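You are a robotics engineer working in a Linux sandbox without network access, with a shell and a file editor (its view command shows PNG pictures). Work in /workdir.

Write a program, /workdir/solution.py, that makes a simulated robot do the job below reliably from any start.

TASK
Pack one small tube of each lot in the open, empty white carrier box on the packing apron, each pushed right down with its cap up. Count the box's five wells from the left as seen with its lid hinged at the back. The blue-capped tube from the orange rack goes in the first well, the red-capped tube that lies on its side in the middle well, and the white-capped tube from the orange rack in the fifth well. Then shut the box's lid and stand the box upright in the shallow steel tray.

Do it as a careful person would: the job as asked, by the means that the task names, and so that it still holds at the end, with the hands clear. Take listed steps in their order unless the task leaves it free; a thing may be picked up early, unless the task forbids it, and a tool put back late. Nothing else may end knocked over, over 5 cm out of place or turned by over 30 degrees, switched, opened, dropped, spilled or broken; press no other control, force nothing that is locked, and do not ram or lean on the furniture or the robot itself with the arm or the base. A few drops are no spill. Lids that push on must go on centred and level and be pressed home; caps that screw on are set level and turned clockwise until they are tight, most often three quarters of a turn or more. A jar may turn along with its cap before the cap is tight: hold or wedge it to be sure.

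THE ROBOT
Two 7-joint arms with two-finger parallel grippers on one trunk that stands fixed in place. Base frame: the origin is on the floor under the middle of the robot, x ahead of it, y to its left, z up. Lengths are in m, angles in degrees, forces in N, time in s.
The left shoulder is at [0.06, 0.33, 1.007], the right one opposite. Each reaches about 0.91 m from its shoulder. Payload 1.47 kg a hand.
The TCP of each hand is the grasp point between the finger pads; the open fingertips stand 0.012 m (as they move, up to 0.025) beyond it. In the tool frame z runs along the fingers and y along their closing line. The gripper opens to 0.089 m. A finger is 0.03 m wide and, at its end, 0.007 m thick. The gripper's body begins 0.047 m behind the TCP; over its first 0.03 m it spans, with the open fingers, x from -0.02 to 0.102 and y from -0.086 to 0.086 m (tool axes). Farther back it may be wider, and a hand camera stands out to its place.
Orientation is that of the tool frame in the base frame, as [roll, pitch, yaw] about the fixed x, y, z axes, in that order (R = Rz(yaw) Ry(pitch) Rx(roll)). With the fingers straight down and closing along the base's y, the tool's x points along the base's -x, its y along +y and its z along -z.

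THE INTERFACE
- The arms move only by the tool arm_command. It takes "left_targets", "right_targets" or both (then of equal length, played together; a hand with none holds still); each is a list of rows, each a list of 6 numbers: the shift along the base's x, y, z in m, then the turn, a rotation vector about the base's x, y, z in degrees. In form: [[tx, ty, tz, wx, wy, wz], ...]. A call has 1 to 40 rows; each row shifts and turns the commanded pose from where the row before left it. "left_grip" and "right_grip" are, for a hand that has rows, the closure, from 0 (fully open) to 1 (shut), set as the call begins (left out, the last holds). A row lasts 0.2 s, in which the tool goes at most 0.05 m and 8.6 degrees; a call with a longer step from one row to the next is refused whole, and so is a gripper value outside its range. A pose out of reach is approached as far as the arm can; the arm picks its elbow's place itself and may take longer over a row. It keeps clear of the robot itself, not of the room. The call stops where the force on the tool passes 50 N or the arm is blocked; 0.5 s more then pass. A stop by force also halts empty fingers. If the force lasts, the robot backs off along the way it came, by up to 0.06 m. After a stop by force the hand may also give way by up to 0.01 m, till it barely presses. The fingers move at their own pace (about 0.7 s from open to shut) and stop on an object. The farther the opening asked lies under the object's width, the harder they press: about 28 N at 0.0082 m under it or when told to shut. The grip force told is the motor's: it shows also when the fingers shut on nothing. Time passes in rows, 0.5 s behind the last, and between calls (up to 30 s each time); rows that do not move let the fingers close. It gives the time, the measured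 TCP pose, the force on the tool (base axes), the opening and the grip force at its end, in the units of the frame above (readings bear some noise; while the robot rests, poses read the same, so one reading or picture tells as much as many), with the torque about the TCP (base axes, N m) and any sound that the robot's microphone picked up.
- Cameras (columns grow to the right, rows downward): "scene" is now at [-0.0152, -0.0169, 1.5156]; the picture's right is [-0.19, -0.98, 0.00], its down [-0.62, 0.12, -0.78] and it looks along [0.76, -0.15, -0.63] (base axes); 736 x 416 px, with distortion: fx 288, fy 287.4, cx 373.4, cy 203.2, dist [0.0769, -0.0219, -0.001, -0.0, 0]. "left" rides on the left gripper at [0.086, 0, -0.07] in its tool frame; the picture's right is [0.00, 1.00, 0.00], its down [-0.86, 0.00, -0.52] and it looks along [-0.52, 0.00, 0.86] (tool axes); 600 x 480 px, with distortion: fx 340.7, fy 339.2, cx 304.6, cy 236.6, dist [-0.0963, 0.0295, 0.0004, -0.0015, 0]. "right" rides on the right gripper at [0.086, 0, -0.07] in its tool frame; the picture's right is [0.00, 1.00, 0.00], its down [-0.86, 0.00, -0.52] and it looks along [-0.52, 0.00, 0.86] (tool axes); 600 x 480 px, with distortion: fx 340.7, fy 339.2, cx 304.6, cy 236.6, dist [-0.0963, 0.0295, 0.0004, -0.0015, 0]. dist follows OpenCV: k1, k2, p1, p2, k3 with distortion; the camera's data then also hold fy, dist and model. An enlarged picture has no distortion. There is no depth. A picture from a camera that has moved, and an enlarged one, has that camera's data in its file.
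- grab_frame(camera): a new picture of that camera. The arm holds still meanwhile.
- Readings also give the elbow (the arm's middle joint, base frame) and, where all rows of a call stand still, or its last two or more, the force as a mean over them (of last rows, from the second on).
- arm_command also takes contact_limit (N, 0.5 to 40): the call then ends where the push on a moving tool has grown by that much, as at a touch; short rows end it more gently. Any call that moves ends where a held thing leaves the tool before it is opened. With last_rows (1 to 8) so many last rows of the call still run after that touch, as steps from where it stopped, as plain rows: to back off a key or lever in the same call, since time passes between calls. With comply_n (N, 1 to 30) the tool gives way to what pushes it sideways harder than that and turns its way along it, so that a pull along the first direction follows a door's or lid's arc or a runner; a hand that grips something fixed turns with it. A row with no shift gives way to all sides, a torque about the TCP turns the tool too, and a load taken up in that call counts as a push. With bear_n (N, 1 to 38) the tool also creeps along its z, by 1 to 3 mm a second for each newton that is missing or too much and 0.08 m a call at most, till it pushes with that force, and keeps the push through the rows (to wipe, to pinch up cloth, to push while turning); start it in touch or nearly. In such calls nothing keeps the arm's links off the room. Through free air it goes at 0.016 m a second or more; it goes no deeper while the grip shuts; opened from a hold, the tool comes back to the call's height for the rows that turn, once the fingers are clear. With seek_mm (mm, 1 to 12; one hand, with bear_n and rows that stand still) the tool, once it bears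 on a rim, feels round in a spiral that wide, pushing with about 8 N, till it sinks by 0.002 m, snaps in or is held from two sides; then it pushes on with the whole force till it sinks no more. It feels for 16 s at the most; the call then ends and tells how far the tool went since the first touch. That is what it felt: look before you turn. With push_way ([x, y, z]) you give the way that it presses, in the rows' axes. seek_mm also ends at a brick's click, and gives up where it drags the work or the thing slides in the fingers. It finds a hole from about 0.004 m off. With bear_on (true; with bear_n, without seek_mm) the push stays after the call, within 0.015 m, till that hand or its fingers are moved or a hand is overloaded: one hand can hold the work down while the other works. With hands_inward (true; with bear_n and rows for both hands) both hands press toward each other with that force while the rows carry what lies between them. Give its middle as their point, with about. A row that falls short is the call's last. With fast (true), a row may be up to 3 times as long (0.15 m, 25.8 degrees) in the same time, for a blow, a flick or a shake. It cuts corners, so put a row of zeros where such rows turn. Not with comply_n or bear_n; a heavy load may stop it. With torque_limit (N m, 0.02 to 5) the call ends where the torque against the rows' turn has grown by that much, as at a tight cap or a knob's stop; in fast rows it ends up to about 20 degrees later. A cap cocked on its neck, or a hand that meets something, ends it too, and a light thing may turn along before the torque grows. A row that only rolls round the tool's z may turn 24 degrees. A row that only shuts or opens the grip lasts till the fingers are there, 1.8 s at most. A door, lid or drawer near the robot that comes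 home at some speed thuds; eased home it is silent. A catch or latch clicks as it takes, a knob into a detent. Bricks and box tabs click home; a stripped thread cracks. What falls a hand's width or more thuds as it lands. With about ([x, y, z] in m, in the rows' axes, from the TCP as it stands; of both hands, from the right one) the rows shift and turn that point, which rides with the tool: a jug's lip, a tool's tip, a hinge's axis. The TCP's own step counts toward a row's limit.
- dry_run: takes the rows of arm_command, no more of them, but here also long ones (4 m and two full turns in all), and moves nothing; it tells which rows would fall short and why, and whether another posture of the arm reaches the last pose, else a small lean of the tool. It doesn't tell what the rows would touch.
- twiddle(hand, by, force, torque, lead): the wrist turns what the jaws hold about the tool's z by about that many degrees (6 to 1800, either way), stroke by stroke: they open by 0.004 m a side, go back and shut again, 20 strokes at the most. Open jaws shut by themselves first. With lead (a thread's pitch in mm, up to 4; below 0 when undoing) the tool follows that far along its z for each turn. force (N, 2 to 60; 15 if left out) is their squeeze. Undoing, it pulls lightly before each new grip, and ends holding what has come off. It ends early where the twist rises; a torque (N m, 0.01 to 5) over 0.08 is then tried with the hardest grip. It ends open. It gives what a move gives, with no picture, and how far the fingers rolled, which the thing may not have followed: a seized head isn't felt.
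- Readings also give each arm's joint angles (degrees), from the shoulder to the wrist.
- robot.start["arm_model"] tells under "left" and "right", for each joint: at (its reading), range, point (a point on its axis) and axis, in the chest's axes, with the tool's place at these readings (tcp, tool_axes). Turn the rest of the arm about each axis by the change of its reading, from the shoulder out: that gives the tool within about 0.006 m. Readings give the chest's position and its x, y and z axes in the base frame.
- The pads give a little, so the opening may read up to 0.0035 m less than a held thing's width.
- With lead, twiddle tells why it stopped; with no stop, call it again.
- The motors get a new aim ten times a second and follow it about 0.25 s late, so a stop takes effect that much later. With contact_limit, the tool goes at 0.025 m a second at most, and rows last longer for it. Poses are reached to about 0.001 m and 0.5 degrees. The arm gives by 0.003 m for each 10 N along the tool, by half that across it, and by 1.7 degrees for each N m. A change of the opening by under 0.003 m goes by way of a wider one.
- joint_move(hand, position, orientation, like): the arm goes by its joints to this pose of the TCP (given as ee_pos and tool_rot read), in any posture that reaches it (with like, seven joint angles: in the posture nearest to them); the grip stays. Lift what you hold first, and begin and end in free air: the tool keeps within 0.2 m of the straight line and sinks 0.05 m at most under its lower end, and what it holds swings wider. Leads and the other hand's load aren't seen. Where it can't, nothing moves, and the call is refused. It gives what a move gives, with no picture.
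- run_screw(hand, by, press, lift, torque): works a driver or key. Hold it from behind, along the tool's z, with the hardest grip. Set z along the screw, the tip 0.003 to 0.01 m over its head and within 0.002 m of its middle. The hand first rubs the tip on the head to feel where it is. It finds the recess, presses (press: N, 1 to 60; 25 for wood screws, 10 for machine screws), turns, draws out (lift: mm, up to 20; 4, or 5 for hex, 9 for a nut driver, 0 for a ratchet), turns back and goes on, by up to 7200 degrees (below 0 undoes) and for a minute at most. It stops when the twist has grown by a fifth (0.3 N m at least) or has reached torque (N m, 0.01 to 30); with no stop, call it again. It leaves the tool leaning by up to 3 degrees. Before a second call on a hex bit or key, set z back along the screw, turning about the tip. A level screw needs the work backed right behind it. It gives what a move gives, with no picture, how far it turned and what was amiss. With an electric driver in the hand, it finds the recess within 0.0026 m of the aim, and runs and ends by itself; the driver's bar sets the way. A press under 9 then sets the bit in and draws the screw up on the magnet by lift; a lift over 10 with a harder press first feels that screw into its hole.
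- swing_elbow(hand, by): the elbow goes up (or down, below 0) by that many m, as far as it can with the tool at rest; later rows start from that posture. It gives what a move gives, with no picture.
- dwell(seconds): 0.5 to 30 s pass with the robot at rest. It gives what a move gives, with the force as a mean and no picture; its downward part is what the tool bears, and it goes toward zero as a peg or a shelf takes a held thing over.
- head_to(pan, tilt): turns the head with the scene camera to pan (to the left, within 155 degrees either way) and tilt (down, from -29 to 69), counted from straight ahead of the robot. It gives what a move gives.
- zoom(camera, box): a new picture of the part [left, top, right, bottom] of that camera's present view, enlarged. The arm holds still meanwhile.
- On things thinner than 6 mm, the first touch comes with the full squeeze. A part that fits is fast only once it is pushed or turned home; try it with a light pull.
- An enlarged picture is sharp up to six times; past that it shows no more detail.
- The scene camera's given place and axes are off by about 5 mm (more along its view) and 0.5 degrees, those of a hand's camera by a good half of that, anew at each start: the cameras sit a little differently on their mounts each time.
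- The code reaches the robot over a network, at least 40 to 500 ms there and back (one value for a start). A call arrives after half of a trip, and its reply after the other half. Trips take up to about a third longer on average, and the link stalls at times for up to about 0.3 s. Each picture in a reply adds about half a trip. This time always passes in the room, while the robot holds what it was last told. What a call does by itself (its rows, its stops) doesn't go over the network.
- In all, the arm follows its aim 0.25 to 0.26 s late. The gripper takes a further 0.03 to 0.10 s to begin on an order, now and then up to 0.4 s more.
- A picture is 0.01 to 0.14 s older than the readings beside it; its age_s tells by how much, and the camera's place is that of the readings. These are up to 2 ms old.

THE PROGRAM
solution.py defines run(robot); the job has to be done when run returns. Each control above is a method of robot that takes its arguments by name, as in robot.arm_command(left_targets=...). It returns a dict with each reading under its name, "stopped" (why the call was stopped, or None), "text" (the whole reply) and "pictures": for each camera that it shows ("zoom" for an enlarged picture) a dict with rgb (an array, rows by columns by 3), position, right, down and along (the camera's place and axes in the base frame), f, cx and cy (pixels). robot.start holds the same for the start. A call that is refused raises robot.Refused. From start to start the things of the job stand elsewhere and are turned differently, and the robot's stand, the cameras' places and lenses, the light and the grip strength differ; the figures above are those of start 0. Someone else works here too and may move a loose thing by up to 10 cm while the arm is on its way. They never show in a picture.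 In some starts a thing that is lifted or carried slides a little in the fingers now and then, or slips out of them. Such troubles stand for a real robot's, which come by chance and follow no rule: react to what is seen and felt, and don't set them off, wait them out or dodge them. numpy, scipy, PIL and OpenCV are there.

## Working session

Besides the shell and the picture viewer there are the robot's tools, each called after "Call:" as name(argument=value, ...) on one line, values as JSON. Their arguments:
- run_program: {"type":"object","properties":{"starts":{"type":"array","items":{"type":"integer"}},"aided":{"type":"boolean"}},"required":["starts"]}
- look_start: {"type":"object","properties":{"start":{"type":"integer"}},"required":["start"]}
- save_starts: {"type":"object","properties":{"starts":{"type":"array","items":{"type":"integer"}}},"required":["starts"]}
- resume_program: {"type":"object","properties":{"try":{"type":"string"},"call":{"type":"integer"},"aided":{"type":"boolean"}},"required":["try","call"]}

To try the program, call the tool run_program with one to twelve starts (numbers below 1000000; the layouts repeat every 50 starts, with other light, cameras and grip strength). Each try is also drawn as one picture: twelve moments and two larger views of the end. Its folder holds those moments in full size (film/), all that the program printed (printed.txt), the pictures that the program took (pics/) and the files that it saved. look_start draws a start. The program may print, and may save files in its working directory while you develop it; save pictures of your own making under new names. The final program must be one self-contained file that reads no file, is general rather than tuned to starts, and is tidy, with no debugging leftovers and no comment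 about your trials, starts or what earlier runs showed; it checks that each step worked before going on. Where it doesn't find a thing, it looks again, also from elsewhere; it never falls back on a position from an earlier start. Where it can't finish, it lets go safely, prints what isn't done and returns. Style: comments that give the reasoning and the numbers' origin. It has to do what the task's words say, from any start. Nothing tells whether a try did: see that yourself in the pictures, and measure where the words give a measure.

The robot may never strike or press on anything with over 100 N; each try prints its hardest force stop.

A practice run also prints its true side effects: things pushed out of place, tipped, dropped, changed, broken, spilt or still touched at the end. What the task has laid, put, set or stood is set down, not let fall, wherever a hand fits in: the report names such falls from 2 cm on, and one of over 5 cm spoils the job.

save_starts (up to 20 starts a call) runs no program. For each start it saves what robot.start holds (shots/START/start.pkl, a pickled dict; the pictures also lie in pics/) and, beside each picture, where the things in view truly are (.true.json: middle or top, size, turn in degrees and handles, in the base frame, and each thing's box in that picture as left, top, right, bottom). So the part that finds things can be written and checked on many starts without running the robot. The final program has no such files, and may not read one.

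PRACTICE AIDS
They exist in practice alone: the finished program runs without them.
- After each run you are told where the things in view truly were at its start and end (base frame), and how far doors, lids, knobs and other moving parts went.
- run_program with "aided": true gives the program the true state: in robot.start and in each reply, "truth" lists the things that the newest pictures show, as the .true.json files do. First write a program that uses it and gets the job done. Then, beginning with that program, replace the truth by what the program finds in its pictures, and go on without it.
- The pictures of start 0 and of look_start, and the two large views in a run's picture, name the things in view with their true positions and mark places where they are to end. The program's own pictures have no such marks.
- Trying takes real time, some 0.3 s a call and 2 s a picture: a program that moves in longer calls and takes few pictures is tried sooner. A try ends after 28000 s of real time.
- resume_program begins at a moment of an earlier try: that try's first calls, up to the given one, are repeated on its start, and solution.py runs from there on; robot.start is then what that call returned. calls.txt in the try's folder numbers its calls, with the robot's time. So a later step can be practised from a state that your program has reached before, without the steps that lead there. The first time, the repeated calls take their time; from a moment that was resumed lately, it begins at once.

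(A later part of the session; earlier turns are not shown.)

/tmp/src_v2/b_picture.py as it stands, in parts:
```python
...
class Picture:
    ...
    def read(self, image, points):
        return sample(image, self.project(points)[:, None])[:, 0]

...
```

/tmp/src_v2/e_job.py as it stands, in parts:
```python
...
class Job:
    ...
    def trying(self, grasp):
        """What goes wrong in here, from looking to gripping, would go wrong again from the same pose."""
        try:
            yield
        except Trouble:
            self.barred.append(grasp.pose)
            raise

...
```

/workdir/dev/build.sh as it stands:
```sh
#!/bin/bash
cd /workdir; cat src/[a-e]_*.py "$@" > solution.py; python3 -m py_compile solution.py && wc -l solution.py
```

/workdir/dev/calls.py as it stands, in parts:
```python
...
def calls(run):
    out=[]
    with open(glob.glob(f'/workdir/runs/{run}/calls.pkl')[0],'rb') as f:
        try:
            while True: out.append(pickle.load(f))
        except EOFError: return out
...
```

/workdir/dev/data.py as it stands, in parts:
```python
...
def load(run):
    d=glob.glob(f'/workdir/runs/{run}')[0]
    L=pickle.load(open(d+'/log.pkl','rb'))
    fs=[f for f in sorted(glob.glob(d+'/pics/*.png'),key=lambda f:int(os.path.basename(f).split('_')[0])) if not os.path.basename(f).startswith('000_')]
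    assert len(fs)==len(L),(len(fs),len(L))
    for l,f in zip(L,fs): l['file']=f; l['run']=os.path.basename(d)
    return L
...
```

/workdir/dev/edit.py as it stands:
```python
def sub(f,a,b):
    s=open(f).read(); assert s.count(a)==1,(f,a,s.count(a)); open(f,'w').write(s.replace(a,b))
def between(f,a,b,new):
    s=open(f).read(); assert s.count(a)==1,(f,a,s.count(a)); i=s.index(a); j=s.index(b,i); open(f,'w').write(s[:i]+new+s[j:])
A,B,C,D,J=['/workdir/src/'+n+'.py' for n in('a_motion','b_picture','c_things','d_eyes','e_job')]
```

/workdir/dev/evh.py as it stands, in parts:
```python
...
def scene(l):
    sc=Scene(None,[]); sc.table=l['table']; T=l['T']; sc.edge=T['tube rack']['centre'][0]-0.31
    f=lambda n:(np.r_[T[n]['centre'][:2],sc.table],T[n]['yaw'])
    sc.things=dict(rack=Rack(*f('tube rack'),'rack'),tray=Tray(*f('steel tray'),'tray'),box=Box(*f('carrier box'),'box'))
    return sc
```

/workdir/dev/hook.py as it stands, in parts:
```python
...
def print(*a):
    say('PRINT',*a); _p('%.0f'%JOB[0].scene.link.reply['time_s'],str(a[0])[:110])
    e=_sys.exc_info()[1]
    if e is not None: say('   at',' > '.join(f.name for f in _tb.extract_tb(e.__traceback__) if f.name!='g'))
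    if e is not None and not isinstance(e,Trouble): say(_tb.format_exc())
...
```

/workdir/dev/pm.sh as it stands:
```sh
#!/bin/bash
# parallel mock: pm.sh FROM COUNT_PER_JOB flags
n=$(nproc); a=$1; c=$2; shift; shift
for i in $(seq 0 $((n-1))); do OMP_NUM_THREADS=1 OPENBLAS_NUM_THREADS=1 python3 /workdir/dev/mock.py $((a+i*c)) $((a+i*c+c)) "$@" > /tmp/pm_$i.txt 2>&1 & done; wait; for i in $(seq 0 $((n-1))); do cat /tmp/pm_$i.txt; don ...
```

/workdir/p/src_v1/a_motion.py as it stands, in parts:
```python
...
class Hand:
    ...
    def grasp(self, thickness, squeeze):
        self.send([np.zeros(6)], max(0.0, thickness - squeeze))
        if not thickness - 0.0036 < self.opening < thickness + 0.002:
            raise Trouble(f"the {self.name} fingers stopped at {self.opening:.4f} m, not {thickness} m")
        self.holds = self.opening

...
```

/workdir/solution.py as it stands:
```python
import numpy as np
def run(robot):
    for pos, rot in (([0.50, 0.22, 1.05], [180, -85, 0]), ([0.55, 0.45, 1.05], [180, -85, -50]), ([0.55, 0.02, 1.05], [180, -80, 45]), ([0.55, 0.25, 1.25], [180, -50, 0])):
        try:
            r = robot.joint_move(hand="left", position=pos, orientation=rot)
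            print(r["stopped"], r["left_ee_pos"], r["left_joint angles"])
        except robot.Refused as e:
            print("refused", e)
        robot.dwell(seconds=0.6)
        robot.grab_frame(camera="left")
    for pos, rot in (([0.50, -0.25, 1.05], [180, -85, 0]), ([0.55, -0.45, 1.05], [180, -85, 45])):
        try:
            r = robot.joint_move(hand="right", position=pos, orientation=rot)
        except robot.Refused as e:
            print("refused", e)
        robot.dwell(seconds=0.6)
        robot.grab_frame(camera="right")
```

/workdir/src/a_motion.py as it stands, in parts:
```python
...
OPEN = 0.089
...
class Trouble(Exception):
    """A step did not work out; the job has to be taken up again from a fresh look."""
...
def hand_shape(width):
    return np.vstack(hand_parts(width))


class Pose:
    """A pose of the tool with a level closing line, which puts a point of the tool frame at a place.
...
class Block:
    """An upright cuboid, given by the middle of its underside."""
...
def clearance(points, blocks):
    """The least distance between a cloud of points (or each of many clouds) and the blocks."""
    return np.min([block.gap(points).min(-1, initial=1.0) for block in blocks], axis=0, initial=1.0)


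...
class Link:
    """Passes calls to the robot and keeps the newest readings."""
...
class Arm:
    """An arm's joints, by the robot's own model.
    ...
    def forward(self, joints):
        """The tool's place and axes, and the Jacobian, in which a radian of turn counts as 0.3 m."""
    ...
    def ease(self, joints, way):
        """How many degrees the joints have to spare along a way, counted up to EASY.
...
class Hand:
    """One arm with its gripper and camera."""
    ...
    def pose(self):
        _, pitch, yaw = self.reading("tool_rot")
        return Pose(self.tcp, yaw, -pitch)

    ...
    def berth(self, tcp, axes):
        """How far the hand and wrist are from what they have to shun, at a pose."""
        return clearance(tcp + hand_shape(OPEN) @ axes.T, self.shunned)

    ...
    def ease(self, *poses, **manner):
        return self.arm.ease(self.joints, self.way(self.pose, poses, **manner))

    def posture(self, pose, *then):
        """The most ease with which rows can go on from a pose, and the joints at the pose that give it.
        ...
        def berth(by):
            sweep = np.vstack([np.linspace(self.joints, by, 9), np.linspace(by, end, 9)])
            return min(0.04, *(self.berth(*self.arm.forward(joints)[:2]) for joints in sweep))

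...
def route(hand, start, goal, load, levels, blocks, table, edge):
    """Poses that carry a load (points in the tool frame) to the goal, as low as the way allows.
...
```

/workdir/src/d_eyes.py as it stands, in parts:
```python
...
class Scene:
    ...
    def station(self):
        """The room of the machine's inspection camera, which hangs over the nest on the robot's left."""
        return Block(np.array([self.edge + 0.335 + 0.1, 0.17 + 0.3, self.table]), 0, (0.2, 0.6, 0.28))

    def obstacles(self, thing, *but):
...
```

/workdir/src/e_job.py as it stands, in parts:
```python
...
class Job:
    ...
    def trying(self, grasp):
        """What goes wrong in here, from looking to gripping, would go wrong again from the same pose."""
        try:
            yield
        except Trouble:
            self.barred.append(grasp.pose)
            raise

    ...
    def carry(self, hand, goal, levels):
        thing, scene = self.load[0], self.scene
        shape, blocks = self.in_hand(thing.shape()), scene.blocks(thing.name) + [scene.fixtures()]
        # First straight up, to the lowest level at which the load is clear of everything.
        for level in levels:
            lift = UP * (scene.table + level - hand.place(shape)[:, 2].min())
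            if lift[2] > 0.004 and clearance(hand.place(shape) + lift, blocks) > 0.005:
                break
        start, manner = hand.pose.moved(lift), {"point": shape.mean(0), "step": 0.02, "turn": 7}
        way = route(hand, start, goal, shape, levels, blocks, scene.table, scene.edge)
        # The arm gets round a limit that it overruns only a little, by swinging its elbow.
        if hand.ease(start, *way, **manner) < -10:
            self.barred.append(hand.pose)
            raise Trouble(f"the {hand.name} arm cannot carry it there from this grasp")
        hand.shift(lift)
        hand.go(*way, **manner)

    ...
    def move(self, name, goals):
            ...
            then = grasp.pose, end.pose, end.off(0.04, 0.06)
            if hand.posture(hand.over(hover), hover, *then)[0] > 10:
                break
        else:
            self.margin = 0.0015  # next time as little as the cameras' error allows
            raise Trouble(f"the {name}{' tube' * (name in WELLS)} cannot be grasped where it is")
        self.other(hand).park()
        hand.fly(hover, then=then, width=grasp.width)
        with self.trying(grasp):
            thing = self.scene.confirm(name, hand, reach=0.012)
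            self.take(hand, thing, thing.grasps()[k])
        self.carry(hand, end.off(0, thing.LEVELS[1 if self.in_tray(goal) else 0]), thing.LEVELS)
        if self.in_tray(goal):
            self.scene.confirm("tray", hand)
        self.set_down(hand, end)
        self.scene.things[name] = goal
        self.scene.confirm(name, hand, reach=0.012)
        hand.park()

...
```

```bash
cd /workdir; python3 dev/mock.py 78 79 -m -d -v;  dev/pm.sh 0 75 -p -m -d > /tmp/b.txt; grep -o "'[RJ] [^']*': [0-9.-]*" /tmp/b.txt | sort -t: -k2 | uniq -c | head -12; grep "ok,\|FAIL" /tmp/b.txt | cut -c1-700
```

```text
78 FAIL e=0.51 bL bL bR bL bL bL bL bL bL bL bL bL bL bL | 0.15,0.07 near 0.12 jm 64 re moveL moveL moveL moveL moveL moveL moveL moveL moveL moveL moveL moveL {'hit blue withdraw': 5} ['DROP StandingTube blue d=0.146 y=0.136 z=0.820 yaw -169 rack gap 0.257 tray gap 0.277 box gap 0.015', 'Trouble: there is no clear way to carry it'] cpu 13
0 ok, 1 failed
      1 'R station L insert/carry [0.208 0.173 0.05 ] [ 180.  -47. -109.]': 0.007
      6 'R station L insert/carry [0.201 0.177 0.05 ] [ 180.  -47. -109.]': 0.014
      1 'R station L study/fly [0.229 0.344 0.115] [180. -45. -95.]': 0.018
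      1 'R station L insert/carry [0.137 0.304 0.055] [-180.  -40. -130.]': 0.02
      1 'R station L withdraw/park [0.209 0.227 0.124] [ 180.  -51. -104.]': 0.02
      2 'R station L withdraw/park [0.209 0.227 0.124] [-180.  -51. -104.]': 0.02
      1 'R station L insert/carry [0.184 0.202 0.054] [ 180.  -42. -113.]': 0.021
      2 'R station L insert/carry [0.184 0.202 0.054] [-180.  -42. -113.]': 0.021
      1 'R station L insert/carry [0.184 0.22  0.054] [-180.  -42. -113.]': 0.021
      1 'R station L study/fly [0.226 0.311 0.115] [-180.  -45. -102.]': 0.021
      1 'R station L insert/carry [0.2   0.203 0.054] [ 180.  -42. -108.]': 0.022
      1 'R station L insert/carry [0.135 0.345 0.058] [ 180.  -36. -136.]': 0.023
69 ok, 0 failed
78 FAIL e=0.51 bL bL bR bL bL bL bL bL bL bL bL bL bL bL | 0.15,0.07 near 0.12 jm 64 re moveL moveL moveL moveL moveL moveL moveL moveL moveL moveL moveL moveL {'hit blue withdraw': 5} ['DROP StandingTube blue d=0.146 y=0.136 z=0.820 yaw -169 rack gap 0.257 tray gap 0.277 box gap 0.015', 'Trouble: there is no clear way to carry it'] cpu 13
72 ok, 1 failed
```

```bash
cd /workdir; python3 - <<'EOF'
exec(open('/workdir/dev/edit.py').read())
sub(J,'''        way = route(hand, start, goal, shape, levels, blocks, scene.table, scene.edge)
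        # The arm gets round a limit that it overruns only a little, by swinging its elbow.
        if hand.ease(start, *way, **manner) < -10:
            self.barred.append(hand.pose)
            raise Trouble(f"the {hand.name} arm cannot carry it there from this grasp")
''','''        with self.trying(grasp):
            way = route(hand, start, goal, shape, levels, blocks, scene.table, scene.edge)
            # The arm gets round a limit that it overruns only a little, by swinging its elbow.
            if hand.ease(start, *way, **manner) < -10:
                raise Trouble(f"the {hand.name} arm cannot carry it there from this grasp")
''')
sub(J,"        thing, scene = self.load[0], self.scene\n","        (thing, _, _, grasp), scene = self.load, self.scene\n")
sub(J,'"""What goes wrong in here, from looking to gripping, would go wrong again from the same pose."""','"""What goes wrong in here would go wrong again with the same grasp."""')
sub(D,'''        """The room of the machine's inspection camera, which hangs over the nest on the robot's left."""
        return Block(np.array([self.edge + 0.335 + 0.1, 0.17 + 0.3, self.table]), 0, (0.2, 0.6, 0.28))
''','''        """The room of the machine's inspection camera, with 0.01 to spare in front.

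        It is 0.27 high, and hangs over a nest 0.335 behind the edge, 0.17 or more to the robot's left.
        """
        return Block(np.array([self.edge + 0.325 + 0.1, 0.17 + 0.3, self.table]), 0, (0.2, 0.6, 0.28))
''')
EOF
python3 dev/mock.py 78 79 -m -d -v;  dev/pm.sh 0 50 -v -p > /tmp/b.txt; diff <(sed 's/ jm .*//' /tmp/a.txt) <(sed 's/ jm .*//' /tmp/b.txt); grep -o "'[RJ] [^']*': [0-9.-]*" /tmp/b.txt | sort -t: -k2 | uniq -c | head -12; grep "Trouble\|FAIL" /tmp/b.txt | cut -c1-300
```

```text
78 ok e=0.51 bL bL bR bL bR bR bR rL bR wR bR | 0.15,0.07 0.12,-0.10 0.17,-0.00 near 0.09 jm 31 re moveL moveL  ['DROP StandingTube blue d=0.146 y=0.136 z=0.820 yaw -169 rack gap 0.257 tray gap 0.277 box gap 0.015', 'Trouble: there is no clear way to carry it'] cpu 9
1 ok, 0 failed
39c39
< 42 ok e=0.41 bL bR rL wR bR | 0.17,-0.11 near 0.11
---
> 42 ok e=0.41 bL bL bR rL wR bR | 0.17,-0.11 near 0.11
79c79
< 84 ok e=0.46 bL bR rL rR wR bR | 0.16,0.13 near 0.10
---
> 84 ok e=0.46 bL bL bR rL rR bL wR bR | 0.15,0.13 0.17,-0.00 near 0.11
      1 'R station L insert/carry [0.166 0.286 0.06 ] [-180.  -34. -121.]': 0.028
      1 'R station L study/fly [0.225 0.355 0.105] [180. -55. -91.]': 0.028
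      1 'R station L study/fly [0.227 0.292 0.105] [180. -55. -97.]': 0.028
      1 'R station L study/fly [0.222 0.345 0.115] [-180.  -45.  -88.]': 0.029
```

```bash
cd /workdir; python3 - <<'EOF'
import pickle,glob
exec(open('/workdir/src/a_motion.py').read())
class R: pass
for k in range(20):
    r=R(); r.start=pickle.load(open(f'/workdir/shots/{k}/start.pkl','rb')); h=Hand(Link(r),'left'); h.shunned=[Block(np.array([0.41+0.425,0.47,0.82]),0,(0.2,0.6,0.28))]
    _,q=h.posture(Pose([0.53,0.13,1.1],0,40))
    print(k,h.tcp,round(min(h.berth(*h.arm.forward(j)[:2]) for j in np.linspace(h.joints,q,20)),3))
EOF
dev/build.sh dev/hook.py
```

```text
0 [0.3921 0.2463 1.1402] 0.187
1 [0.3636 0.1448 1.0875] 0.187
2 [0.3468 0.1822 1.1507] 0.187
3 [0.3822 0.2608 1.1277] 0.187
4 [0.3438 0.1874 1.1547] 0.187
5 [0.3673 0.1354 1.1454] 0.185
6 [0.3531 0.1694 1.1285] 0.187
7 [0.3527 0.1701 1.0996] 0.187
8 [0.377  0.1058 1.0764] 0.185
9 [0.416  0.2032 1.075 ] 0.187
10 [0.4291 0.1732 1.0621] 0.179
11 [0.3762 0.1087 1.1348] 0.184
12 [0.3628 0.1477 1.149 ] 0.185
13 [0.4143 0.2066 1.0595] 0.181
14 [0.4163 0.2024 1.0629] 0.175
15 [0.3526 0.1706 1.1373] 0.187
16 [0.4207 0.1928 1.0604] 0.177
17 [0.3958 0.2399 1.0753] 0.187
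18 [0.3425 0.1898 1.151 ] 0.187
19 [0.3711 0.1251 1.0907] 0.186
1814 solution.py
```

Call:
run_program(starts=[37,19,6], aided=true)

```text
start 37: the program ran to its end; ended at 446 s after 293 calls; force stops 0; side effects: none; picture: runs/040_start37/film.png
truly, at the start (base frame, m): small tube middle [0.707, -0.236, 0.846], turned -90.0 degrees; first well of the carrier box in dial pocket 4 top [0.616, 0.091, 0.822], turned 175.0 degrees; racked small tube middle [0.707, -0.158, 0.846], turned -90.0 degrees; last well of the carrier box in dial pocket 4 top [0.556, 0.097, 0.822], turned 175.0 degrees; red-capped old-lot tube middle [0.603, -0.047, 0.826], turned 0.0 degrees; middle well of the carrier box in dial pocket 4 top [0.586, 0.094, 0.822], turned 175.0 degrees; box lid middle [0.584, 0.077, 0.883], turned to 120.0 degrees (shut 0.0, open 115.0); carrier box middle [0.586, 0.094, 0.845], turned 175.0 degrees; steel tray middle [0.493, -0.077, 0.828], turned 109.0 degrees; print button middle [0.713, -0.615, 0.9], slid to -0.0 (shut 0.0, open 0.004); label printer cord middle [0.746, -0.722, 0.831]; label printer middle [0.751, -0.585, 0.857], turned -90.0 degrees; reject bin middle [0.665, -0.91, 0.855], turned -94.0 degrees; printer lid middle [0.791, -0.585, 0.902], turned to -0.0 degrees (shut 0.0, open 105.0); label printer plug middle [0.802, -0.777, 0.872], turned -90.0 degrees; check button middle [0.745, 0.349, 0.895], slid to -0.0 (shut 0.0, open 0.004)
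truly, at the end (base frame, m): small tube middle [0.482, -0.049, 0.849], turned -69.0 degrees; first well of the carrier box in dial pocket 4 top [0.482, -0.049, 0.826], turned -70.0 degrees; racked small tube middle [0.502, -0.105, 0.849], turned -89.0 degrees; last well of the carrier box in dial pocket 4 top [0.503, -0.105, 0.826], turned -70.0 degrees; red-capped old-lot tube middle [0.492, -0.077, 0.849], turned 8.0 degrees; middle well of the carrier box in dial pocket 4 top [0.492, -0.077, 0.826], turned -70.0 degrees; box lid middle [0.49, -0.078, 0.875], turned to 0.0 degrees (shut 0.0, open 115.0); carrier box middle [0.492, -0.077, 0.849], turned -70.0 degrees; steel tray middle [0.493, -0.077, 0.828], turned 109.0 degrees; reset button middle [0.745, 0.477, 0.895], slid to -0.0 (shut 0.0, open 0.004); index button middle [0.745, 0.413, 0.895], slid to -0.0 (shut 0.0, open 0.004); emergency stop button middle [0.75, 0.541, 0.916], slid to 0.0 (shut 0.0, open 0.007); print button middle [0.713, -0.615, 0.9], slid to -0.0 (shut 0.0, open 0.004); check button middle [0.745, 0.349, 0.895], slid to -0.0 (shut 0.0, open 0.004); label printer middle [0.751, -0.585, 0.857], turned -90.0 degrees; printer lid middle [0.791, -0.585, 0.902], turned to -0.0 degrees (shut 0.0, open 105.0)
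truly, parts that move: box lid turns from 0 (shut) to 115 (open) degrees: 120 at the start, -0 to 120.2 on the way, 0 at the end; print button slides from 0 (shut) to 4 (open) mm: -0 at the start, -0 to -0 on the way, -0 at the end; printer lid turns from 0 (shut) to 105 (open) degrees: -0 at the start, -0 to -0 on the way, -0 at the end; check button slides from 0 (shut) to 4 (open) mm: -0 at the start, -0 to -0 on the way, -0 at the end; index button slides from 0 (shut) to 4 (open) mm: -0 at the start, -0 to -0 on the way, -0 at the end; top drawer slides from 0 (shut) to 340 (open) mm: 0 at the start, 0 to 0 on the way, 0 at the end; gauge needle turns from 0 (shut) to 270 (open) degrees: 162 at the start, 162 to 162 on the way, 162 at the end; check scale tare button slides from 0 (shut) to 2 (open) mm: -0 at the start, -0 to -0 on the way, -0 at the end
446 Done: the three tubes are packed, and the shut box stands in the tray.

start 19: the program ran to its end; ended at 406 s after 273 calls; force stops 0; side effects: none; picture: runs/040_start19/film.png
truly, at the start (base frame, m): small tube middle [0.707, -0.236, 0.846], turned -90.0 degrees; first well of the carrier box in dial pocket 4 top [0.623, 0.126, 0.822], turned -115.0 degrees; racked small tube middle [0.707, -0.158, 0.846], turned -90.0 degrees; last well of the carrier box in dial pocket 4 top [0.598, 0.072, 0.822], turned -115.0 degrees; red-capped old-lot tube middle [0.603, -0.047, 0.826], turned 0.0 degrees; middle well of the carrier box in dial pocket 4 top [0.61, 0.099, 0.822], turned -115.0 degrees; box lid middle [0.625, 0.092, 0.883], turned to 120.0 degrees (shut 0.0, open 115.0); carrier box middle [0.61, 0.099, 0.845], turned -115.0 degrees; steel tray middle [0.499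, -0.358, 0.828], turned 27.0 degrees; print button middle [0.713, -0.615, 0.9], slid to -0.0 (shut 0.0, open 0.004)
truly, at the end (base frame, m): small tube middle [0.525, -0.344, 0.849], turned -154.0 degrees; first well of the carrier box in dial pocket 4 top [0.525, -0.344, 0.826], turned -153.0 degrees; racked small tube middle [0.471, -0.371, 0.849], turned -176.0 degrees; last well of the carrier box in dial pocket 4 top [0.471, -0.371, 0.826], turned -153.0 degrees; red-capped old-lot tube middle [0.499, -0.358, 0.849], turned -79.0 degrees; middle well of the carrier box in dial pocket 4 top [0.498, -0.357, 0.826], turned -153.0 degrees; box lid middle [0.497, -0.355, 0.875], turned to 0.0 degrees (shut 0.0, open 115.0); carrier box middle [0.498, -0.357, 0.849], turned -153.0 degrees; steel tray middle [0.499, -0.358, 0.828], turned 27.0 degrees; reset button middle [0.746, 0.477, 0.895], slid to -0.0 (shut 0.0, open 0.004); index button middle [0.746, 0.413, 0.895], slid to -0.0 (shut 0.0, open 0.004); emergency stop button middle [0.75, 0.541, 0.916], slid to 0.0 (shut 0.0, open 0.007); print button middle [0.713, -0.615, 0.9], slid to -0.0 (shut 0.0, open 0.004); check button middle [0.746, 0.348, 0.895], slid to -0.0 (shut 0.0, open 0.004); label printer middle [0.751, -0.585, 0.857], turned -90.0 degrees; printer lid middle [0.791, -0.585, 0.902], turned to -0.0 degrees (shut 0.0, open 105.0)
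truly, parts that move: box lid turns from 0 (shut) to 115 (open) degrees: 120 at the start, -0 to 120.5 on the way, 0 at the end; print button slides from 0 (shut) to 4 (open) mm: -0 at the start, -0 to -0 on the way, -0 at the end; index button slides from 0 (shut) to 4 (open) mm: -0 at the start, -0 to -0 on the way, -0 at the end; top drawer slides from 0 (shut) to 340 (open) mm: 0 at the start, 0 to 0 on the way, 0 at the end; check scale tare button slides from 0 (shut) to 2 (open) mm: -0 at the start, -0 to -0 on the way, -0 at the end; check button slides from 0 (shut) to 4 (open) mm: -0 at the start, -0 to -0 on the way, -0 at the end; gauge needle turns from 0 (shut) to 270 (open) degrees: 162 at the start, 162 to 162 on the way, 162 at the end; printer lid turns from 0 (shut) to 105 (open) degrees: -0 at the start, -0 to -0 on the way, -0 at the end
406 Done: the three tubes are packed, and the shut box stands in the tray.

start 6: the program ran to its end; ended at 403 s after 265 calls; force stops 0; side effects: none; picture: runs/040_start6/film.png
truly, at the start (base frame, m): small tube middle [0.757, -0.186, 0.846], turned -90.0 degrees; first well of the carrier box in dial pocket 4 top [0.661, 0.084, 0.822], turned -170.0 degrees; racked small tube middle [0.757, -0.108, 0.846], turned -90.0 degrees; last well of the carrier box in dial pocket 4 top [0.601, 0.074, 0.822], turned -170.0 degrees; red-capped old-lot tube middle [0.653, 0.003, 0.826], turned 0.0 degrees; middle well of the carrier box in dial pocket 4 top [0.631, 0.079, 0.822], turned -170.0 degrees; box lid middle [0.634, 0.062, 0.883], turned to 120.0 degrees (shut 0.0, open 115.0); carrier box middle [0.631, 0.079, 0.845], turned -170.0 degrees; steel tray middle [0.589,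 -0.33, 0.828], turned 162.0 degrees
truly, at the end (base frame, m): small tube middle [0.618, -0.339, 0.849], turned 154.0 degrees; first well of the carrier box in dial pocket 4 top [0.617, -0.339, 0.826], turned 162.0 degrees; racked small tube middle [0.559, -0.321, 0.849], turned 147.0 degrees; last well of the carrier box in dial pocket 4 top [0.56, -0.321, 0.826], turned 162.0 degrees; red-capped old-lot tube middle [0.588, -0.331, 0.849], turned -123.0 degrees; middle well of the carrier box in dial pocket 4 top [0.588, -0.33, 0.826], turned 162.0 degrees; box lid middle [0.589, -0.328, 0.875], turned to 0.0 degrees (shut 0.0, open 115.0); carrier box middle [0.588, -0.33, 0.849], turned 162.0 degrees; steel tray middle [0.589, -0.33, 0.828], turned 162.0 degrees; print button middle [0.763, -0.565, 0.9], slid to -0.0 (shut 0.0, open 0.004); index button middle [0.796, 0.463, 0.895], slid to -0.0 (shut 0.0, open 0.004); check button middle [0.796, 0.398, 0.895], slid to -0.0 (shut 0.0, open 0.004); reset button middle [0.796, 0.527, 0.895], slid to -0.0 (shut 0.0, open 0.004); emergency stop button middle [0.8, 0.591, 0.916], slid to 0.0 (shut 0.0, open 0.007); label printer middle [0.801, -0.535, 0.857], turned -90.0 degrees; printer lid middle [0.841, -0.535, 0.902], turned to -0.0 degrees (shut 0.0, open 105.0)
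truly, parts that move: box lid turns from 0 (shut) to 115 (open) degrees: 120 at the start, -0 to 120.2 on the way, 0 at the end; top drawer slides from 0 (shut) to 340 (open) mm: 0 at the start, 0 to 0 on the way, 0 at the end; check scale tare button slides from 0 (shut) to 2 (open) mm: -0 at the start, -0 to -0 on the way, -0 at the end; print button slides from 0 (shut) to 4 (open) mm: -0 at the start, -0 to -0 on the way, -0 at the end; check button slides from 0 (shut) to 4 (open) mm: -0 at the start, -0 to -0 on the way, -0 at the end; printer lid turns from 0 (shut) to 105 (open) degrees: -0 at the start, -0 to -0 on the way, -0 at the end; box lid turns from 0 (shut) to 115 (open) degrees: 120 at the start, 120 to 120 on the way, 120 at the end; box lid turns from 0 (shut) to 115 (open) degrees: -0 at the start, -0 to -0 on the way, -0 at the end
403 Done: the three tubes are packed, and the shut box stands in the tray.
```

```bash
cd /workdir; cat > dev/berth.py <<'EOF'
import pickle,glob,sys
exec(open('/workdir/src/a_motion.py').read())
np.set_printoptions(precision=2,suppress=True,linewidth=200)
START=pickle.load(open('/workdir/shots/0/start.pkl','rb'))
ARM={n:Arm(START['arm_model'][n],START['chest position']) for n in('left','right')}
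for p in sorted(glob.glob(f'/workdir/runs/{sys.argv[1]}/calls.pkl')):
    f=open(p,'rb');C=[]
    while True:
        try:C.append(pickle.load(f))
        except Exception:break
    r=np.array(next(c['T']['red-capped old-lot tube']['centre'] for c in C if 'red-capped old-lot tube' in c['T']))
    B=[Block(np.array([r[0]+0.174+0.03,r[1]+0.26,0.82]),0,(0.12,0.06,0.275))]
    C=[c for c in C if 'left_ee_pos' in c['rep']]; out=[]
    for a,b in zip(C,C[1:]):
        if b['control']=='joint_move' and b['k']['hand']=='left':
            q0,q1=np.array(a['rep']['left_joint angles']),np.array(b['rep']['left_joint angles'])
            g=min(clearance(t+hand_shape(OPEN)@R.T,B) for t,R,_ in map(ARM['left'].forward,np.linspace(q0,q1,25)))
            out.append(f"{g:.2f}"+('*'+str(np.array(b['k']['position'])) if abs(abs(b['k']['orientation'][0])-180)>0.1 else ''))
    print(p.split('/')[-2],*out)
EOF
python3 dev/berth.py '040*'; python3 dev/berth.py '037*'; cat src/b_picture.py
```

```text
040_start19 0.20 0.07*[0.56 0.22 1.09] 0.13 0.07*[0.59 0.2  1.07] 0.11 0.06 0.06 0.07
040_start37 0.20 0.20 0.05*[0.51 0.27 1.09] 0.17 0.07*[0.58 0.2  1.07] 0.11 0.07 0.06 0.08 0.10
040_start6 0.25 0.07*[0.62 0.24 1.07] 0.11 0.09*[0.6  0.24 1.07] 0.14 0.12 0.08*[0.63 0.22 1.09] 0.11 0.09
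037_start37 0.20 0.20 0.00 0.16 0.20 0.18 0.02 0.07 0.06 0.07 0.10


# ------------------------------------------------------------------------------------ pictures

# Weights on the logarithms of red, green and blue that make each colour stand out from steel.
# White shows best in the blue channel, which is dark in the orange rack.
TINTS = {"red": (1, -0.5, -0.5), "blue": (-0.5, -0.5, 1), "white": (0, 0, 1), "orange": (0.3, 0.7, -1)}


def through_lens(lens, p):
    """The pixels, as complex numbers column + i row, of points in the camera's axes."""
    # Far outside the view the distortion's polynomial would fold points back in.
    x, y = (np.clip(p[..., k] / np.maximum(p[..., 2], 1e-3), -1.6, 1.6) for k in (0, 1))
    if np.any(lens.get("dist", 0)):
        k1, k2, p1, p2, k3 = lens["dist"]
        r = x * x + y * y
        radial = 1 + r * (k1 + r * (k2 + r * k3))
        x, y = (x * radial + 2 * p1 * x * y + p2 * (r + 2 * x * x),
                y * radial + p1 * (r + 2 * y * y) + 2 * p2 * x * y)
    return x * lens["f"] + lens["cx"] + 1j * (y * lens.get("fy", lens["f"]) + lens["cy"])


class Picture:
    """A hand camera's picture, with the camera's place and the parts that the hands hide."""

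    def __init__(self, data, hand, hands):
        self.lens, self.hand = data, hand
        # In logarithms a step means the same in any light; the 12 keeps down the grain in the dark.
        self.colours = np.log(np.asarray(data["rgb"], np.float32) + 12)
        self.light = np.log(np.mean(data["rgb"], -1, dtype=np.float32) + 12)
        # The hands move by the TCP's readings, so the camera's place is made to agree with them.
        self.given_at = data["position"] - np.median(hand.offsets, axis=0)
        axes = np.column_stack([data["right"], data["down"], data["along"]])
        self.given_axes = Rotation.from_matrix(axes).as_matrix()  # made square again after rounding
        self.clear = np.ones(self.light.shape, np.float32)
        for other in hands:
            for part in hand_parts(other.opening):
                self.hide(other.place(part), 0.002)

    def tinted(self, tint):
        other = copy.copy(self)
        other.light = self.colours @ np.float32(TINTS[tint])
        return other

    def without(self, blocks):
        other = copy.copy(self)
        other.clear = self.clear.copy()
        for block in blocks:
            other.hide(block.shape(), 0.003)
        return other

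    def frame(self, mount=None):
        mount = self.hand.mount if mount is None else mount
        return self.given_at + self.given_axes @ mount[:3], self.given_axes @ cv2.Rodrigues(mount[3:])[0]

    @property
    def eye(self):
        return self.frame()[0]

    def scale(self, points):
        """Pixels to the metre at these points."""
        return self.lens["f"] / ((points - self.given_at) @ self.given_axes[:, 2])

    def project(self, points, mount=None):
        at, axes = self.frame(mount)
        return through_lens(self.lens, (points - at) @ axes)

    def normals(self, points, tangents):
        """The pixels of points on an outline, and the directions across the outline there."""
        pixels = self.project(points)
        along = self.project(points + 0.001 * tangents) - pixels
        return pixels, 1j * along / (np.abs(along) + 1e-9)

    def read(self, image, points):
        return sample(image, self.project(points)[:, None])[:, 0]

    def shows(self, points):
        return self.read(self.clear, points) > 0.99

    def colour(self, points):
        """The colour at these points, relative to the apron's.

        A channel near 255 is cut off and reads too low, which would tint a white cap. So it
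        counts as no darker than the others.
        """
        seen = np.median(self.read(self.colours, points), axis=0)
        relative = seen - self.hand.steel
        return np.where(seen > np.log(250 + 12), relative.max(), relative)

    def hide(self, points, margin):
        # Parts beside or behind the lens cannot be projected and are not in view.
        scale = self.scale(points)
        if (scale > 0).all() and scale.max() < self.lens["f"] / 0.025:
            pixels = self.project(points)
            hull = cv2.convexHull(np.column_stack([pixels.real, pixels.imag]).astype(np.int32))
            cv2.fillConvexPoly(self.clear, hull, 0)
            cv2.polylines(self.clear, [hull], True, 0, int(2 * margin * scale.mean()) + 1)


def sample(image, pixels):
    """The image's values at an array of pixels, in parts, as remap takes under 32768 rows."""
    rows = pixels.reshape(-1, pixels.shape[-1]).astype(np.complex64)
    parts = [cv2.remap(image, np.ascontiguousarray(part.real), np.ascontiguousarray(part.imag), cv2.INTER_LINEAR)
             for part in np.array_split(rows, len(rows) // 30000 + 1)]
    return np.concatenate(parts).reshape(pixels.shape + image.shape[2:])


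def blurred(image, sigma):
    return cv2.GaussianBlur(image, (0, 0), float(sigma))


def steps(image, sigma):
    """The gradient as complex numbers, times sigma sqrt(2 pi), so that an edge reads as its height."""
    down, right = np.gradient(blurred(image, sigma))
    return (right + 1j * down).astype(np.complex64) * np.float32(2.5 * sigma)


def planes(field):
    return np.dstack([field.real, field.imag]).astype(np.float32)


# ------------------------------------------------------------------------------------ outlines
# An outline has a row for each of its points: the place, the tangent, and a sign that is 1 where
# the picture is brighter to the right of the tangent, -1 where it is darker, and 0 where either
# may be. A pose of an outline is x, y, z and yaw.

def line(a, b, count, sign=0):
    a, b = np.array(a, float), np.array(b, float)
    points = a + (np.arange(count)[:, None] + 0.5) / count * (b - a)
    return np.column_stack([points, np.tile(np.r_[unit(b - a), sign], (count, 1))])


def rectangle(length, width, height, corner=0.0, sign=0):
    a, b = length / 2, width / 2
    half = np.vstack([line((corner - a, -b, height), (a - corner, -b, height), 16, sign),
                      line((a, corner - b, height), (a, b - corner, height), 12, sign)])
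    return np.vstack([half, half * [-1, -1, 1, -1, -1, 1, 1]])


def arc(centre, outward, radius, eye):
    """The half of a bright cylinder's end that belongs to its silhouette."""
    sight = centre - eye
    side = unit(np.cross(outward, sight) + 1e-9)
    bulge = np.cross(outward, side) * np.copysign(1, outward @ sight)
    angles = (np.arange(14)[:, None] + 0.5) / 14 * np.pi
    return np.column_stack([centre + radius * (np.sin(angles) * bulge + np.cos(angles) * side),
                            np.cos(angles) * bulge - np.sin(angles) * side, np.ones(14)])


def flanks(a, b, radius, eye):
    """The two straight sides of a bright cylinder's silhouette; seen end on, they shrink to nothing."""
    across = np.cross(unit(b - a), unit(a - eye))
    side, count = radius * unit(across + 1e-9), int(9 * np.linalg.norm(across))
    return np.vstack([line(a + side, b + side, count, 1), line(b - side, a - side, count, 1)])


def cylinder(a, b, radius, eye):
    return np.vstack([arc(a, unit(a - b), radius, eye), arc(b, unit(b - a), radius, eye), flanks(a, b, radius, eye)])


def placed(edges, poses):
    """An outline's points and tangents at one pose or many."""
    poses = np.asarray(poses, float)[..., None, :]
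    turn = np.exp(1j * np.radians(poses[..., 3]))
    point, tangent = ((edges[:, k] + 1j * edges[:, k + 1]) * turn for k in (0, 3))
    flat = np.zeros(point.shape)
    return (np.stack([point.real, point.imag, edges[:, 2] + flat], -1) + poses[..., :3],
            np.stack([tangent.real, tangent.imag, edges[:, 5] + flat], -1))


def agreement(picture, edges, poses, play):
    """For each pose, from -1 to 1, how well the outline runs along the picture's edges, within play."""
    faint = 0.08  # steps well over this, a few times the grain, all count alike
    scale = np.median(picture.scale(poses[:, :3] + edges[0, 2] * UP))
    spread, fine = max(0.8, 0.7 * play * scale), max(0.8, 0.0004 * scale)
    wide, sharp = steps(picture.light, spread), steps(picture.light, fine)
    signed = planes(wide / np.hypot(np.abs(wide), 2 * faint) * picture.clear)
    # Squaring doubles the gradient's angle, so the two sides of a thin line add up when blurred.
    unsigned = blurred(planes(sharp ** 2 / (np.abs(sharp) ** 2 + faint ** 2) * picture.clear), spread)
    fields = np.dstack([signed, np.tanh(unsigned * np.hypot(1, 0.7 * spread / fine))]).astype(np.float32)
    scores = []
    for part in np.array_split(poses, len(poses) // 4000 + 1):
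        pixels, normals = picture.normals(*placed(edges, part))
        found = sample(fields, pixels).view(np.complex64)
        scores.append(np.where(edges[:, 6] == 0, (found[..., 1] * normals.conj() ** 2).real,
                               (found[..., 0] * normals.conj()).real * edges[:, 6]).mean(-1))
    return np.concatenate(scores)


def search(sights, places, yaw, span, play, finest=0.0006):
    """Poses and their scores, best first, for outlines in pictures (sights are pairs of the two).

    All places are tried with all turns within span of yaw; then the best poses are tried again
    on ever finer grids.
    """
    # This turn, for each metre of play, moves the outline's far end by 1.5 times the play.
    turn = np.degrees(1.5 / max(np.linalg.norm(edges[:, :2], axis=1).max() for _, edges in sights))
    yaws = yaw + lattice((-span, span), step=turn * play)
    poses = np.column_stack([np.repeat(places, len(yaws), 0), np.tile(yaws, (len(places), 1))])
    scores = np.mean([agreement(picture, edges[::2], poses, play) for picture, edges in sights], axis=0)
    while play > finest:
        play /= 2
        nearby = lattice((-1, 1), (-1, 1), (0, 0), (-1, 1) if span else (0, 0), step=1) * [1, 1, 0, 0.7 * turn] * play
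        poses = (poses[np.argsort(scores)[-150:], None] + nearby).reshape(-1, 4)
        scores = np.mean([agreement(picture, edges, poses, play) for picture, edges in sights], axis=0)
    return poses[np.argsort(-scores)], -np.sort(-scores)


def matches(picture, edges, pose, reach):
    """The points of an outline that have an edge of the picture within reach, and where it lies."""
    points, tangents = placed(edges, pose)
    pixels, normals = picture.normals(points, tangents)
    scale = picture.scale(points)
    field = planes(steps(picture.light, max(0.8, 0.00025 * np.median(scale))))
    ticks = np.linspace(-1, 1, 41)
    ladder = pixels[:, None] + (normals * np.maximum(reach * scale, 1.5))[:, None] * ticks
    # Three ladders side by side even out the grain.
    across = np.mean([sample(field, ladder + (1j * normals * scale * side)[:, None]).view(np.complex64)[..., 0]
                      for side in (-0.0006, 0, 0.0006)], axis=0) * normals.conj()[:, None]
    rise = np.where(edges[:, 6:] == 0, np.abs(across.real), edges[:, 6:] * across.real)
    before, here, after = rise[:, :-2], rise[:, 1:-1], rise[:, 2:]
    # An edge is a step of 5 % or more that runs the outline's way; nearer ones are preferred.
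    peaks = (here > before) & (here >= after) & (here > 0.05) & (here > 1.5 * np.abs(across.imag[:, 1:-1]))
    best = np.arange(len(edges)), (peaks * here * (1.2 - ticks[1:-1] ** 2)).argmax(1)
    between = 0.5 * (before[best] - after[best]) / np.minimum(before[best] - 2 * here[best] + after[best], -1e-9)
    found = ladder[:, 1:-1][best] + (ladder[:, 1] - ladder[:, 0]) * np.clip(between, -1, 1)
    seen = peaks[best] & (sample(picture.clear, found[None])[0] > 0.99)
    return picture, edges[seen], found[seen], (normals * scale)[seen]


def robust(misses, slack, soft):
    """The change, expected within slack, that makes the misses least; those over soft count little."""
    def residuals(change):
        errors = misses(change * slack) / soft
        return np.r_[np.sign(errors) * np.sqrt(np.log1p(errors ** 2)), change]

    return least_squares(residuals, np.zeros(len(slack)), max_nfev=40).x * slack


def fit(sights, guess, slack):
    """The pose that lays outlines best on the edges, and the share of their points that lie on one."""
    pose = guess = np.array(guess, float)
    for reach in (0.0015, 0.0007):
        pairs = [matches(picture, edges, pose, reach) for picture, edges in sights]

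        def misses(change):
            return np.concatenate([((picture.project(placed(edges, guess + change)[0]) - found) / normals).real
                                   for picture, edges, found, normals in pairs])

        pose = guess + robust(misses, np.array(slack), max(0.0002, 0.2 * reach))
    # Points that a hand hides are excused, but only up to three in ten.
    shown = np.concatenate([picture.shows(placed(edges, pose)[0]) for picture, edges in sights])
    return pose, np.sum(np.abs(misses(pose - guess)) < 0.6 * reach) / max(shown.sum(), 0.7 * len(shown))
```

```bash
cd /workdir; cat src/c_things.py
```

```text
# ------------------------------------------------------------------------------------ the things
# Their sizes are measured on enlarged pictures of them. The colour bounds lie half way between
# the colours that they tell apart.

class Thing:
    """Something on the apron, given by the middle of its underside and the heading of its x axis.

    SIZE is its bounding block and VIEW the width of a picture that shows it well. SPAN is how far
    it can be turned either way before it looks the same, PLAY how coarsely it may be searched for,
    and VAGUE how much higher or lower its outline may seem, as when a rounded rim shows several edges.
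    What is carried goes at one of its LEVELS over the table, with the fingers asked to shut
    SQUEEZE under its thickness; they come down on it slowly over the last DIVE.
    """

    SPAN, PLAY, VAGUE = 90, 0.004, 0.003

    def __init__(self, foot, yaw, name):
        self.foot, self.yaw, self.name = np.array(foot, float), float(wrap(yaw)), name
        self.axes = turned(yaw)

    def at(self, foot, yaw):
        return type(self)(foot, yaw, self.name)

    def place(self, points):
        return self.foot + np.asarray(points) @ self.axes.T

    def local(self, points):
        return (points - self.foot) @ self.axes

    @property
    def crown(self):
        return self.foot + UP * self.SIZE[2]

    def blocks(self):
        return [Block(self.foot, self.yaw, self.SIZE)]

    def shape(self):
        return np.vstack([block.shape() for block in self.blocks()])

    def sights(self, picture):
        """Pairs of a picture, in the tint that shows it best, and an outline to be sought there."""
        return [(picture, self.EDGES)]

    def exact_sights(self, picture):
        return self.sights(picture)

    def looks_right(self, picture):
        """Whether more than the outline fits."""
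        return True

    def hunt(self, pictures, reach, span, depth=0.0):
        """The likeliest pose within reach, span and depth of this one, and its score."""
        places = self.foot + lattice((-reach, reach), (-reach, reach), (-depth, depth), step=1.5 * self.PLAY)
        sights = [sight for picture in pictures for sight in self.sights(picture)]
        poses, scores = search(sights, places, self.yaw, min(span, self.SPAN), self.PLAY)
        return self.at(poses[0, :3], poses[0, 3]), scores[0]

    def refined(self, pictures, depth=0.0):
        """The exact pose near this one, and the share of the outline that is seen there."""
        sights = [sight for picture in pictures for sight in self.exact_sights(picture)]
        pose, share = fit(sights, np.r_[self.foot, self.yaw], (0.005, 0.005, depth, 5 * (self.SPAN > 0)))
        return self.at(pose[:3], pose[3]), share


class Rack(Thing):
    SIZE, VIEW = (0.136, 0.058, 0.022), 0.22
    HOLES = lattice((-0.052, 0.052), (-0.013, 0.013), (0.003, 0.003), step=0.0261)

    def sights(self, picture):
        return [(picture.tinted("orange"), rectangle(*self.SIZE, sign=-1))]


class Tray(Thing):
    SIZE, VIEW, PLAY = (0.130, 0.090, 0.016), 0.24, 0.005
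    EDGES = rectangle(0.127, 0.087, 0.015, corner=0.012)  # the rim's crest, without the round corners
    FLOOR = 0.004

    def contains(self, points):
        """Whether points are over the flat part of the floor."""
        return (np.abs(self.local(points)[..., :2]) < [0.056, 0.036]).all(-1)

    def walls(self):
        return [Block(self.place(np.multiply(middle, side)), self.yaw, size) for side in (1, -1)
                for middle, size in (((0.0605, 0, 0), (0.009, 0.09, 0.016)), ((0, 0.0405, 0), (0.13, 0.009, 0.016)))]


class ShutBox(Thing):
    SIZE, VIEW = (0.080, 0.022, 0.052), 0.15
    EDGES = rectangle(*SIZE)
    # It is carried just clear of the table, of the tray's rim and the rack, or of anything.
    LEVELS, SQUEEZE, DIVE = (0.012, 0.034, 0.065), 0.006, 0.025

    def looks_right(self, picture):
        # The lid is blank, where open wells or the tray's rim show steps of 20 % and more.
        lid = self.place(lattice((-0.035, 0.035), (-0.007, 0.007), (0.052, 0.052), step=0.001))
        marks = np.abs(steps(picture.light, max(1, 0.0004 * picture.scale(self.crown))))
        return np.percentile(picture.read(marks, lid), 99) < 0.12

    def grasps(self):
        """Across its thickness, with the fingertips down to its middle and well over the tray's rim."""
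        return [Grasp(Pose(self.place([0, 0, 0.028]), self.yaw + turn, lean, (0, 0, 0.025)), 0.045, 0.022)
                for turn in (0, 180) for lean in (15, 30)]


class Box(Thing):
    """The open box. Its x runs from the first well to the fifth, and the lid is hinged toward +y."""

    SIZE, VIEW, SPAN, VAGUE = (0.080, 0.022, 0.051), 0.15, 180, 0.0
    # The rim's inner edge at the front and the ends, then the tip of the lid's flap, the fold
    # between flap and lid, and the lid's two sides.
    RIM = np.vstack([line((-0.0395, -0.0105, 0.051), (0.0395, -0.0105, 0.051), 20, 1),
                     line((-0.0395, 0.0105, 0.051), (-0.0395, -0.0105, 0.051), 10, 1),
                     line((0.0395, -0.0105, 0.051), (0.0395, 0.0105, 0.051), 10, 1)])
    FLAP = line((0.034, 0.0135, 0.0739), (-0.034, 0.0135, 0.0739), 12, 1)
    EDGES = np.vstack([RIM, FLAP, line((0.04, 0.0218, 0.07), (-0.04, 0.0218, 0.07), 8),
                       line((0.04, 0.0106, 0.051), (0.04, 0.0218, 0.07), 4),
                       line((-0.04, 0.0106, 0.051), (-0.04, 0.0218, 0.07), 4)])
    LEVELS, SQUEEZE, DIVE = (0.007, 0.026, 0.06), 0.006, 0.025

    def well(self, colour, height):
        return self.place([0.015 * (WELLS[colour] - 3), 0, height])

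    def blocks(self):
        return super().blocks() + [Block(self.place([0, 0.017, 0.051]), self.yaw, (0.080, 0.012, 0.024))]

    def exact_sights(self, picture):
        # The lid tells the front from the back, but it can bend.
        return [(picture, self.RIM)]

    def looks_right(self, picture):
        # The machine's nests and the rack's front have a like outline, but are black and orange.
        flap = picture.colour(self.place(self.FLAP[:, :3] + [0, 0.004, -0.002]))
        inside = picture.colour(self.place(self.RIM[:20, :3] + [0, 0.003, 0]))
        return flap.mean() > -0.6 and max(flap @ TINTS["orange"], inside @ TINTS["orange"]) < 0.35

    def lid_seen(self, pictures):
        """How well the fold between lid and flap shows behind the hinge, however far the lid is bent back."""
        angles = np.radians(np.arange(112, 153, 2))  # it rests at 120; the lid is 0.0221 deep
        folds = self.place([0, 0.0106, 0.051] + 0.0221 * np.column_stack([0 * angles, -np.cos(angles), np.sin(angles)]))
        poses, fold = np.column_stack([folds, np.full(len(folds), self.yaw)]), line((0.04, 0, 0), (-0.04, 0, 0), 16)
        return np.mean([agreement(picture, fold, poses, 0.001) for picture in pictures], axis=0).max()

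    def views(self, hand, slant=0):
        """Poses for looking at it from straight above and from four sides; slant spares reach."""
        sides = ((0, 32, 0.22), (-75, 45, 0.18), (-38, 12, 0.18), (38, 12, 0.18), (75, 45, 0.18))
        return [viewpoint(self.crown, hand.radial(self.foot) + turn * (1 - slant / 120), lean + slant, distance)
                for turn, lean, distance in sides]

    def side_grasp(self, end):
        """Across the thickness at one end (-1 or 1), coming in so flat that it passes under the lid."""
        pose = Pose(self.place([0.02 * end, 0, 0.03]), self.yaw + 90 + 90 * end, 55, (0.015, 0, 0.024))
        return Grasp(pose, 0.045, 0.022, -pose.axes[:, 2])

    def grasps(self):
        """From above by both ends, which the open fingers just span, or else from the side.

        From above, the fingers pass the rim 0.003 in front of the hinge, so as not to pinch the lid.
        """
        return [Grasp(Pose(self.place([0, -0.007, 0.051]), self.yaw + turn, lean, (0, 0, -0.004)), OPEN, 0.080)
                for turn in (90, -90) for lean in (0, 12, -12, 25)] + [self.side_grasp(-1), self.side_grasp(1)]


class Tube(Thing):
    """A tube, named by its cap's colour. It is 0.047 long and 0.010 thick; its cap 0.0083 and 0.0126."""

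    PLAY, VAGUE = 0.002, 0.0
    # It is carried clear of the table, the rack, the box's rim or the lid, with the full squeeze.
    LEVELS, SQUEEZE, DIVE = (0.012, 0.031, 0.061, 0.09), 0.013, 0.012
    WIDTH = 0.032  # the fingers come with 0.01 to spare on each side of the cap

    @property
    def ends(self):
        return self.place([self.TOP, self.BOTTOM])

    def along(self, distance):
        return self.TOP + distance * unit(self.BOTTOM - self.TOP)

    def sights(self, picture):
        return [(picture.tinted(self.name), cylinder(self.TOP, self.along(0.0083), 0.0063, self.local(picture.eye)))]

    def looks_right(self, picture):
        colour = picture.colour(self.place(self.CAP + lattice((-0.003, 0.003), (-0.003, 0.003), (0, 0), step=0.002)))
        red, blue = colour @ TINTS["red"], colour @ TINTS["blue"]
        return self.name == ("red" if red > 0.45 else "blue" if blue > 0.135 else "white" if blue > -0.1 else None)


# A tube that is to be packed is held by its cap at 30 degrees to the fingers. It then hangs from
# a corner of their tips, and the hand stays clear of the open lid as the tube goes down.

class StandingTube(Tube):
    SIZE, VIEW, SPAN = (0.013, 0.013, 0.047), 0.07, 0
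    TOP, BOTTOM = np.array([0, 0, 0.047]), np.zeros(3)
    CAP = np.array([0, 0, 0.0425])  # where the cap's colour is read
    UPRIGHT = 30                    # the hand's lean at which the held tube stands upright

    # A white cap's shaded side can be darker than the steel. So it is sought by its bright top, and
    # told from other round things by its silhouette and the dark far wall of the recess in that top.

    def sights(self, picture):
        if self.name != "white":
            return super().sights(picture)
        halves = [arc(self.TOP, side * UP, 0.0063, self.local(picture.eye)) for side in (1, -1)]
        return [(picture.tinted("white"), np.vstack(halves))]

    def exact_sights(self, picture):
        tinted, cap = super().sights(picture)[0]
        if self.name == "white":
            recess = arc(self.TOP, UP, 0.0043, self.local(picture.eye))
            cap[:, 6], recess[:, 6] = 0, -1
            cap = np.vstack([cap, recess])
        return [(tinted, cap)]

    def cap_grasps(self, hand):
        return [Grasp(Pose(self.crown, hand.radial(self.foot) + turn, 30, (0.008, 0, 0.0165)), self.WIDTH, 0.013)
                for turn in (-8, 30, -45)]


class LyingTube(Tube):
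    """Its x runs from the cap to the bottom."""

    SIZE, VIEW, SPAN = (0.047, 0.013, 0.013), 0.10, 180
    TOP, BOTTOM = np.array([-0.0235, 0, 0.0066]), np.array([0.0235, 0, 0.0051])
    CAP, UPRIGHT = np.array([-0.0195, 0, 0.012]), -30

    def sights(self, picture):
        # The clear body and a white cap can be brighter or darker than the steel, and the label may
        # face down. So it is the silhouette that counts, whichever way its edges step.
        eye, (tinted, cap) = self.local(picture.eye), super().sights(picture)[0]
        body = np.vstack([flanks(self.along(0.012), self.along(0.029), 0.0049, eye),
                          flanks(self.along(0.029), self.BOTTOM, 0.0049, eye),
                          arc(self.BOTTOM, unit(self.BOTTOM - self.TOP), 0.0048, eye)])
        body[:, 6] = 0
        cap[:, 6] *= self.name != "white"
        return [(tinted, cap), (picture, body)]

    def hunt(self, pictures, reach, span, depth=0.0):
        # The silhouette changes as the tube turns, so each eighth of a turn gets its own.
        sectors = (self.at(self.foot, self.yaw + turn) for turn in range(0, 2 * span, 45))
        finds = (Thing.hunt(tube, pictures, reach, min(span, 23), depth) for tube in sectors)
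        return max(finds, key=lambda found: found[1])

    def cap_grasps(self, hand):
        # The hand will stand the tube up by leaning back 90 degrees while it turns toward the
        # robot. The wrist can follow that if the cap points roughly to this hand's own side.
        pose = Pose(self.place([-0.016, 0, 0]), self.yaw, 60, tip_corner(self.WIDTH))
        return [Grasp(pose, self.WIDTH, 0.013)] if 35 < -hand.side * hand.twist(pose) < 125 else []

    def grasps(self):
        """To lay it down in another place or direction: across the body, or else by both ends."""
        ways = [(lean, self.WIDTH, -0.008) for lean in (0, 20, 40)] + [(55, 0.022, -0.016)]
        across = [Grasp(Pose(self.place([x, 0, 0]), self.yaw + turn, lean, tip_corner(width)), width, 0.012)
                  for lean, width, near_cap in ways for x, turn in ((near_cap, 0), (0.017, 180))]
        # With a corner of the fingers at its ends, it can be taken from alongside a wall, or from afar.
        ways = (20, 0.003), (45, 0.0), (65, -0.002), (66, 0.001)
        return across + [Grasp(Pose(self.foot - heading(yaw) * back, yaw, lean, tip_corner(0.062)), 0.062, 0.047)
                         for lean, back in ways for yaw in (self.yaw + 90, self.yaw - 90)]
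```

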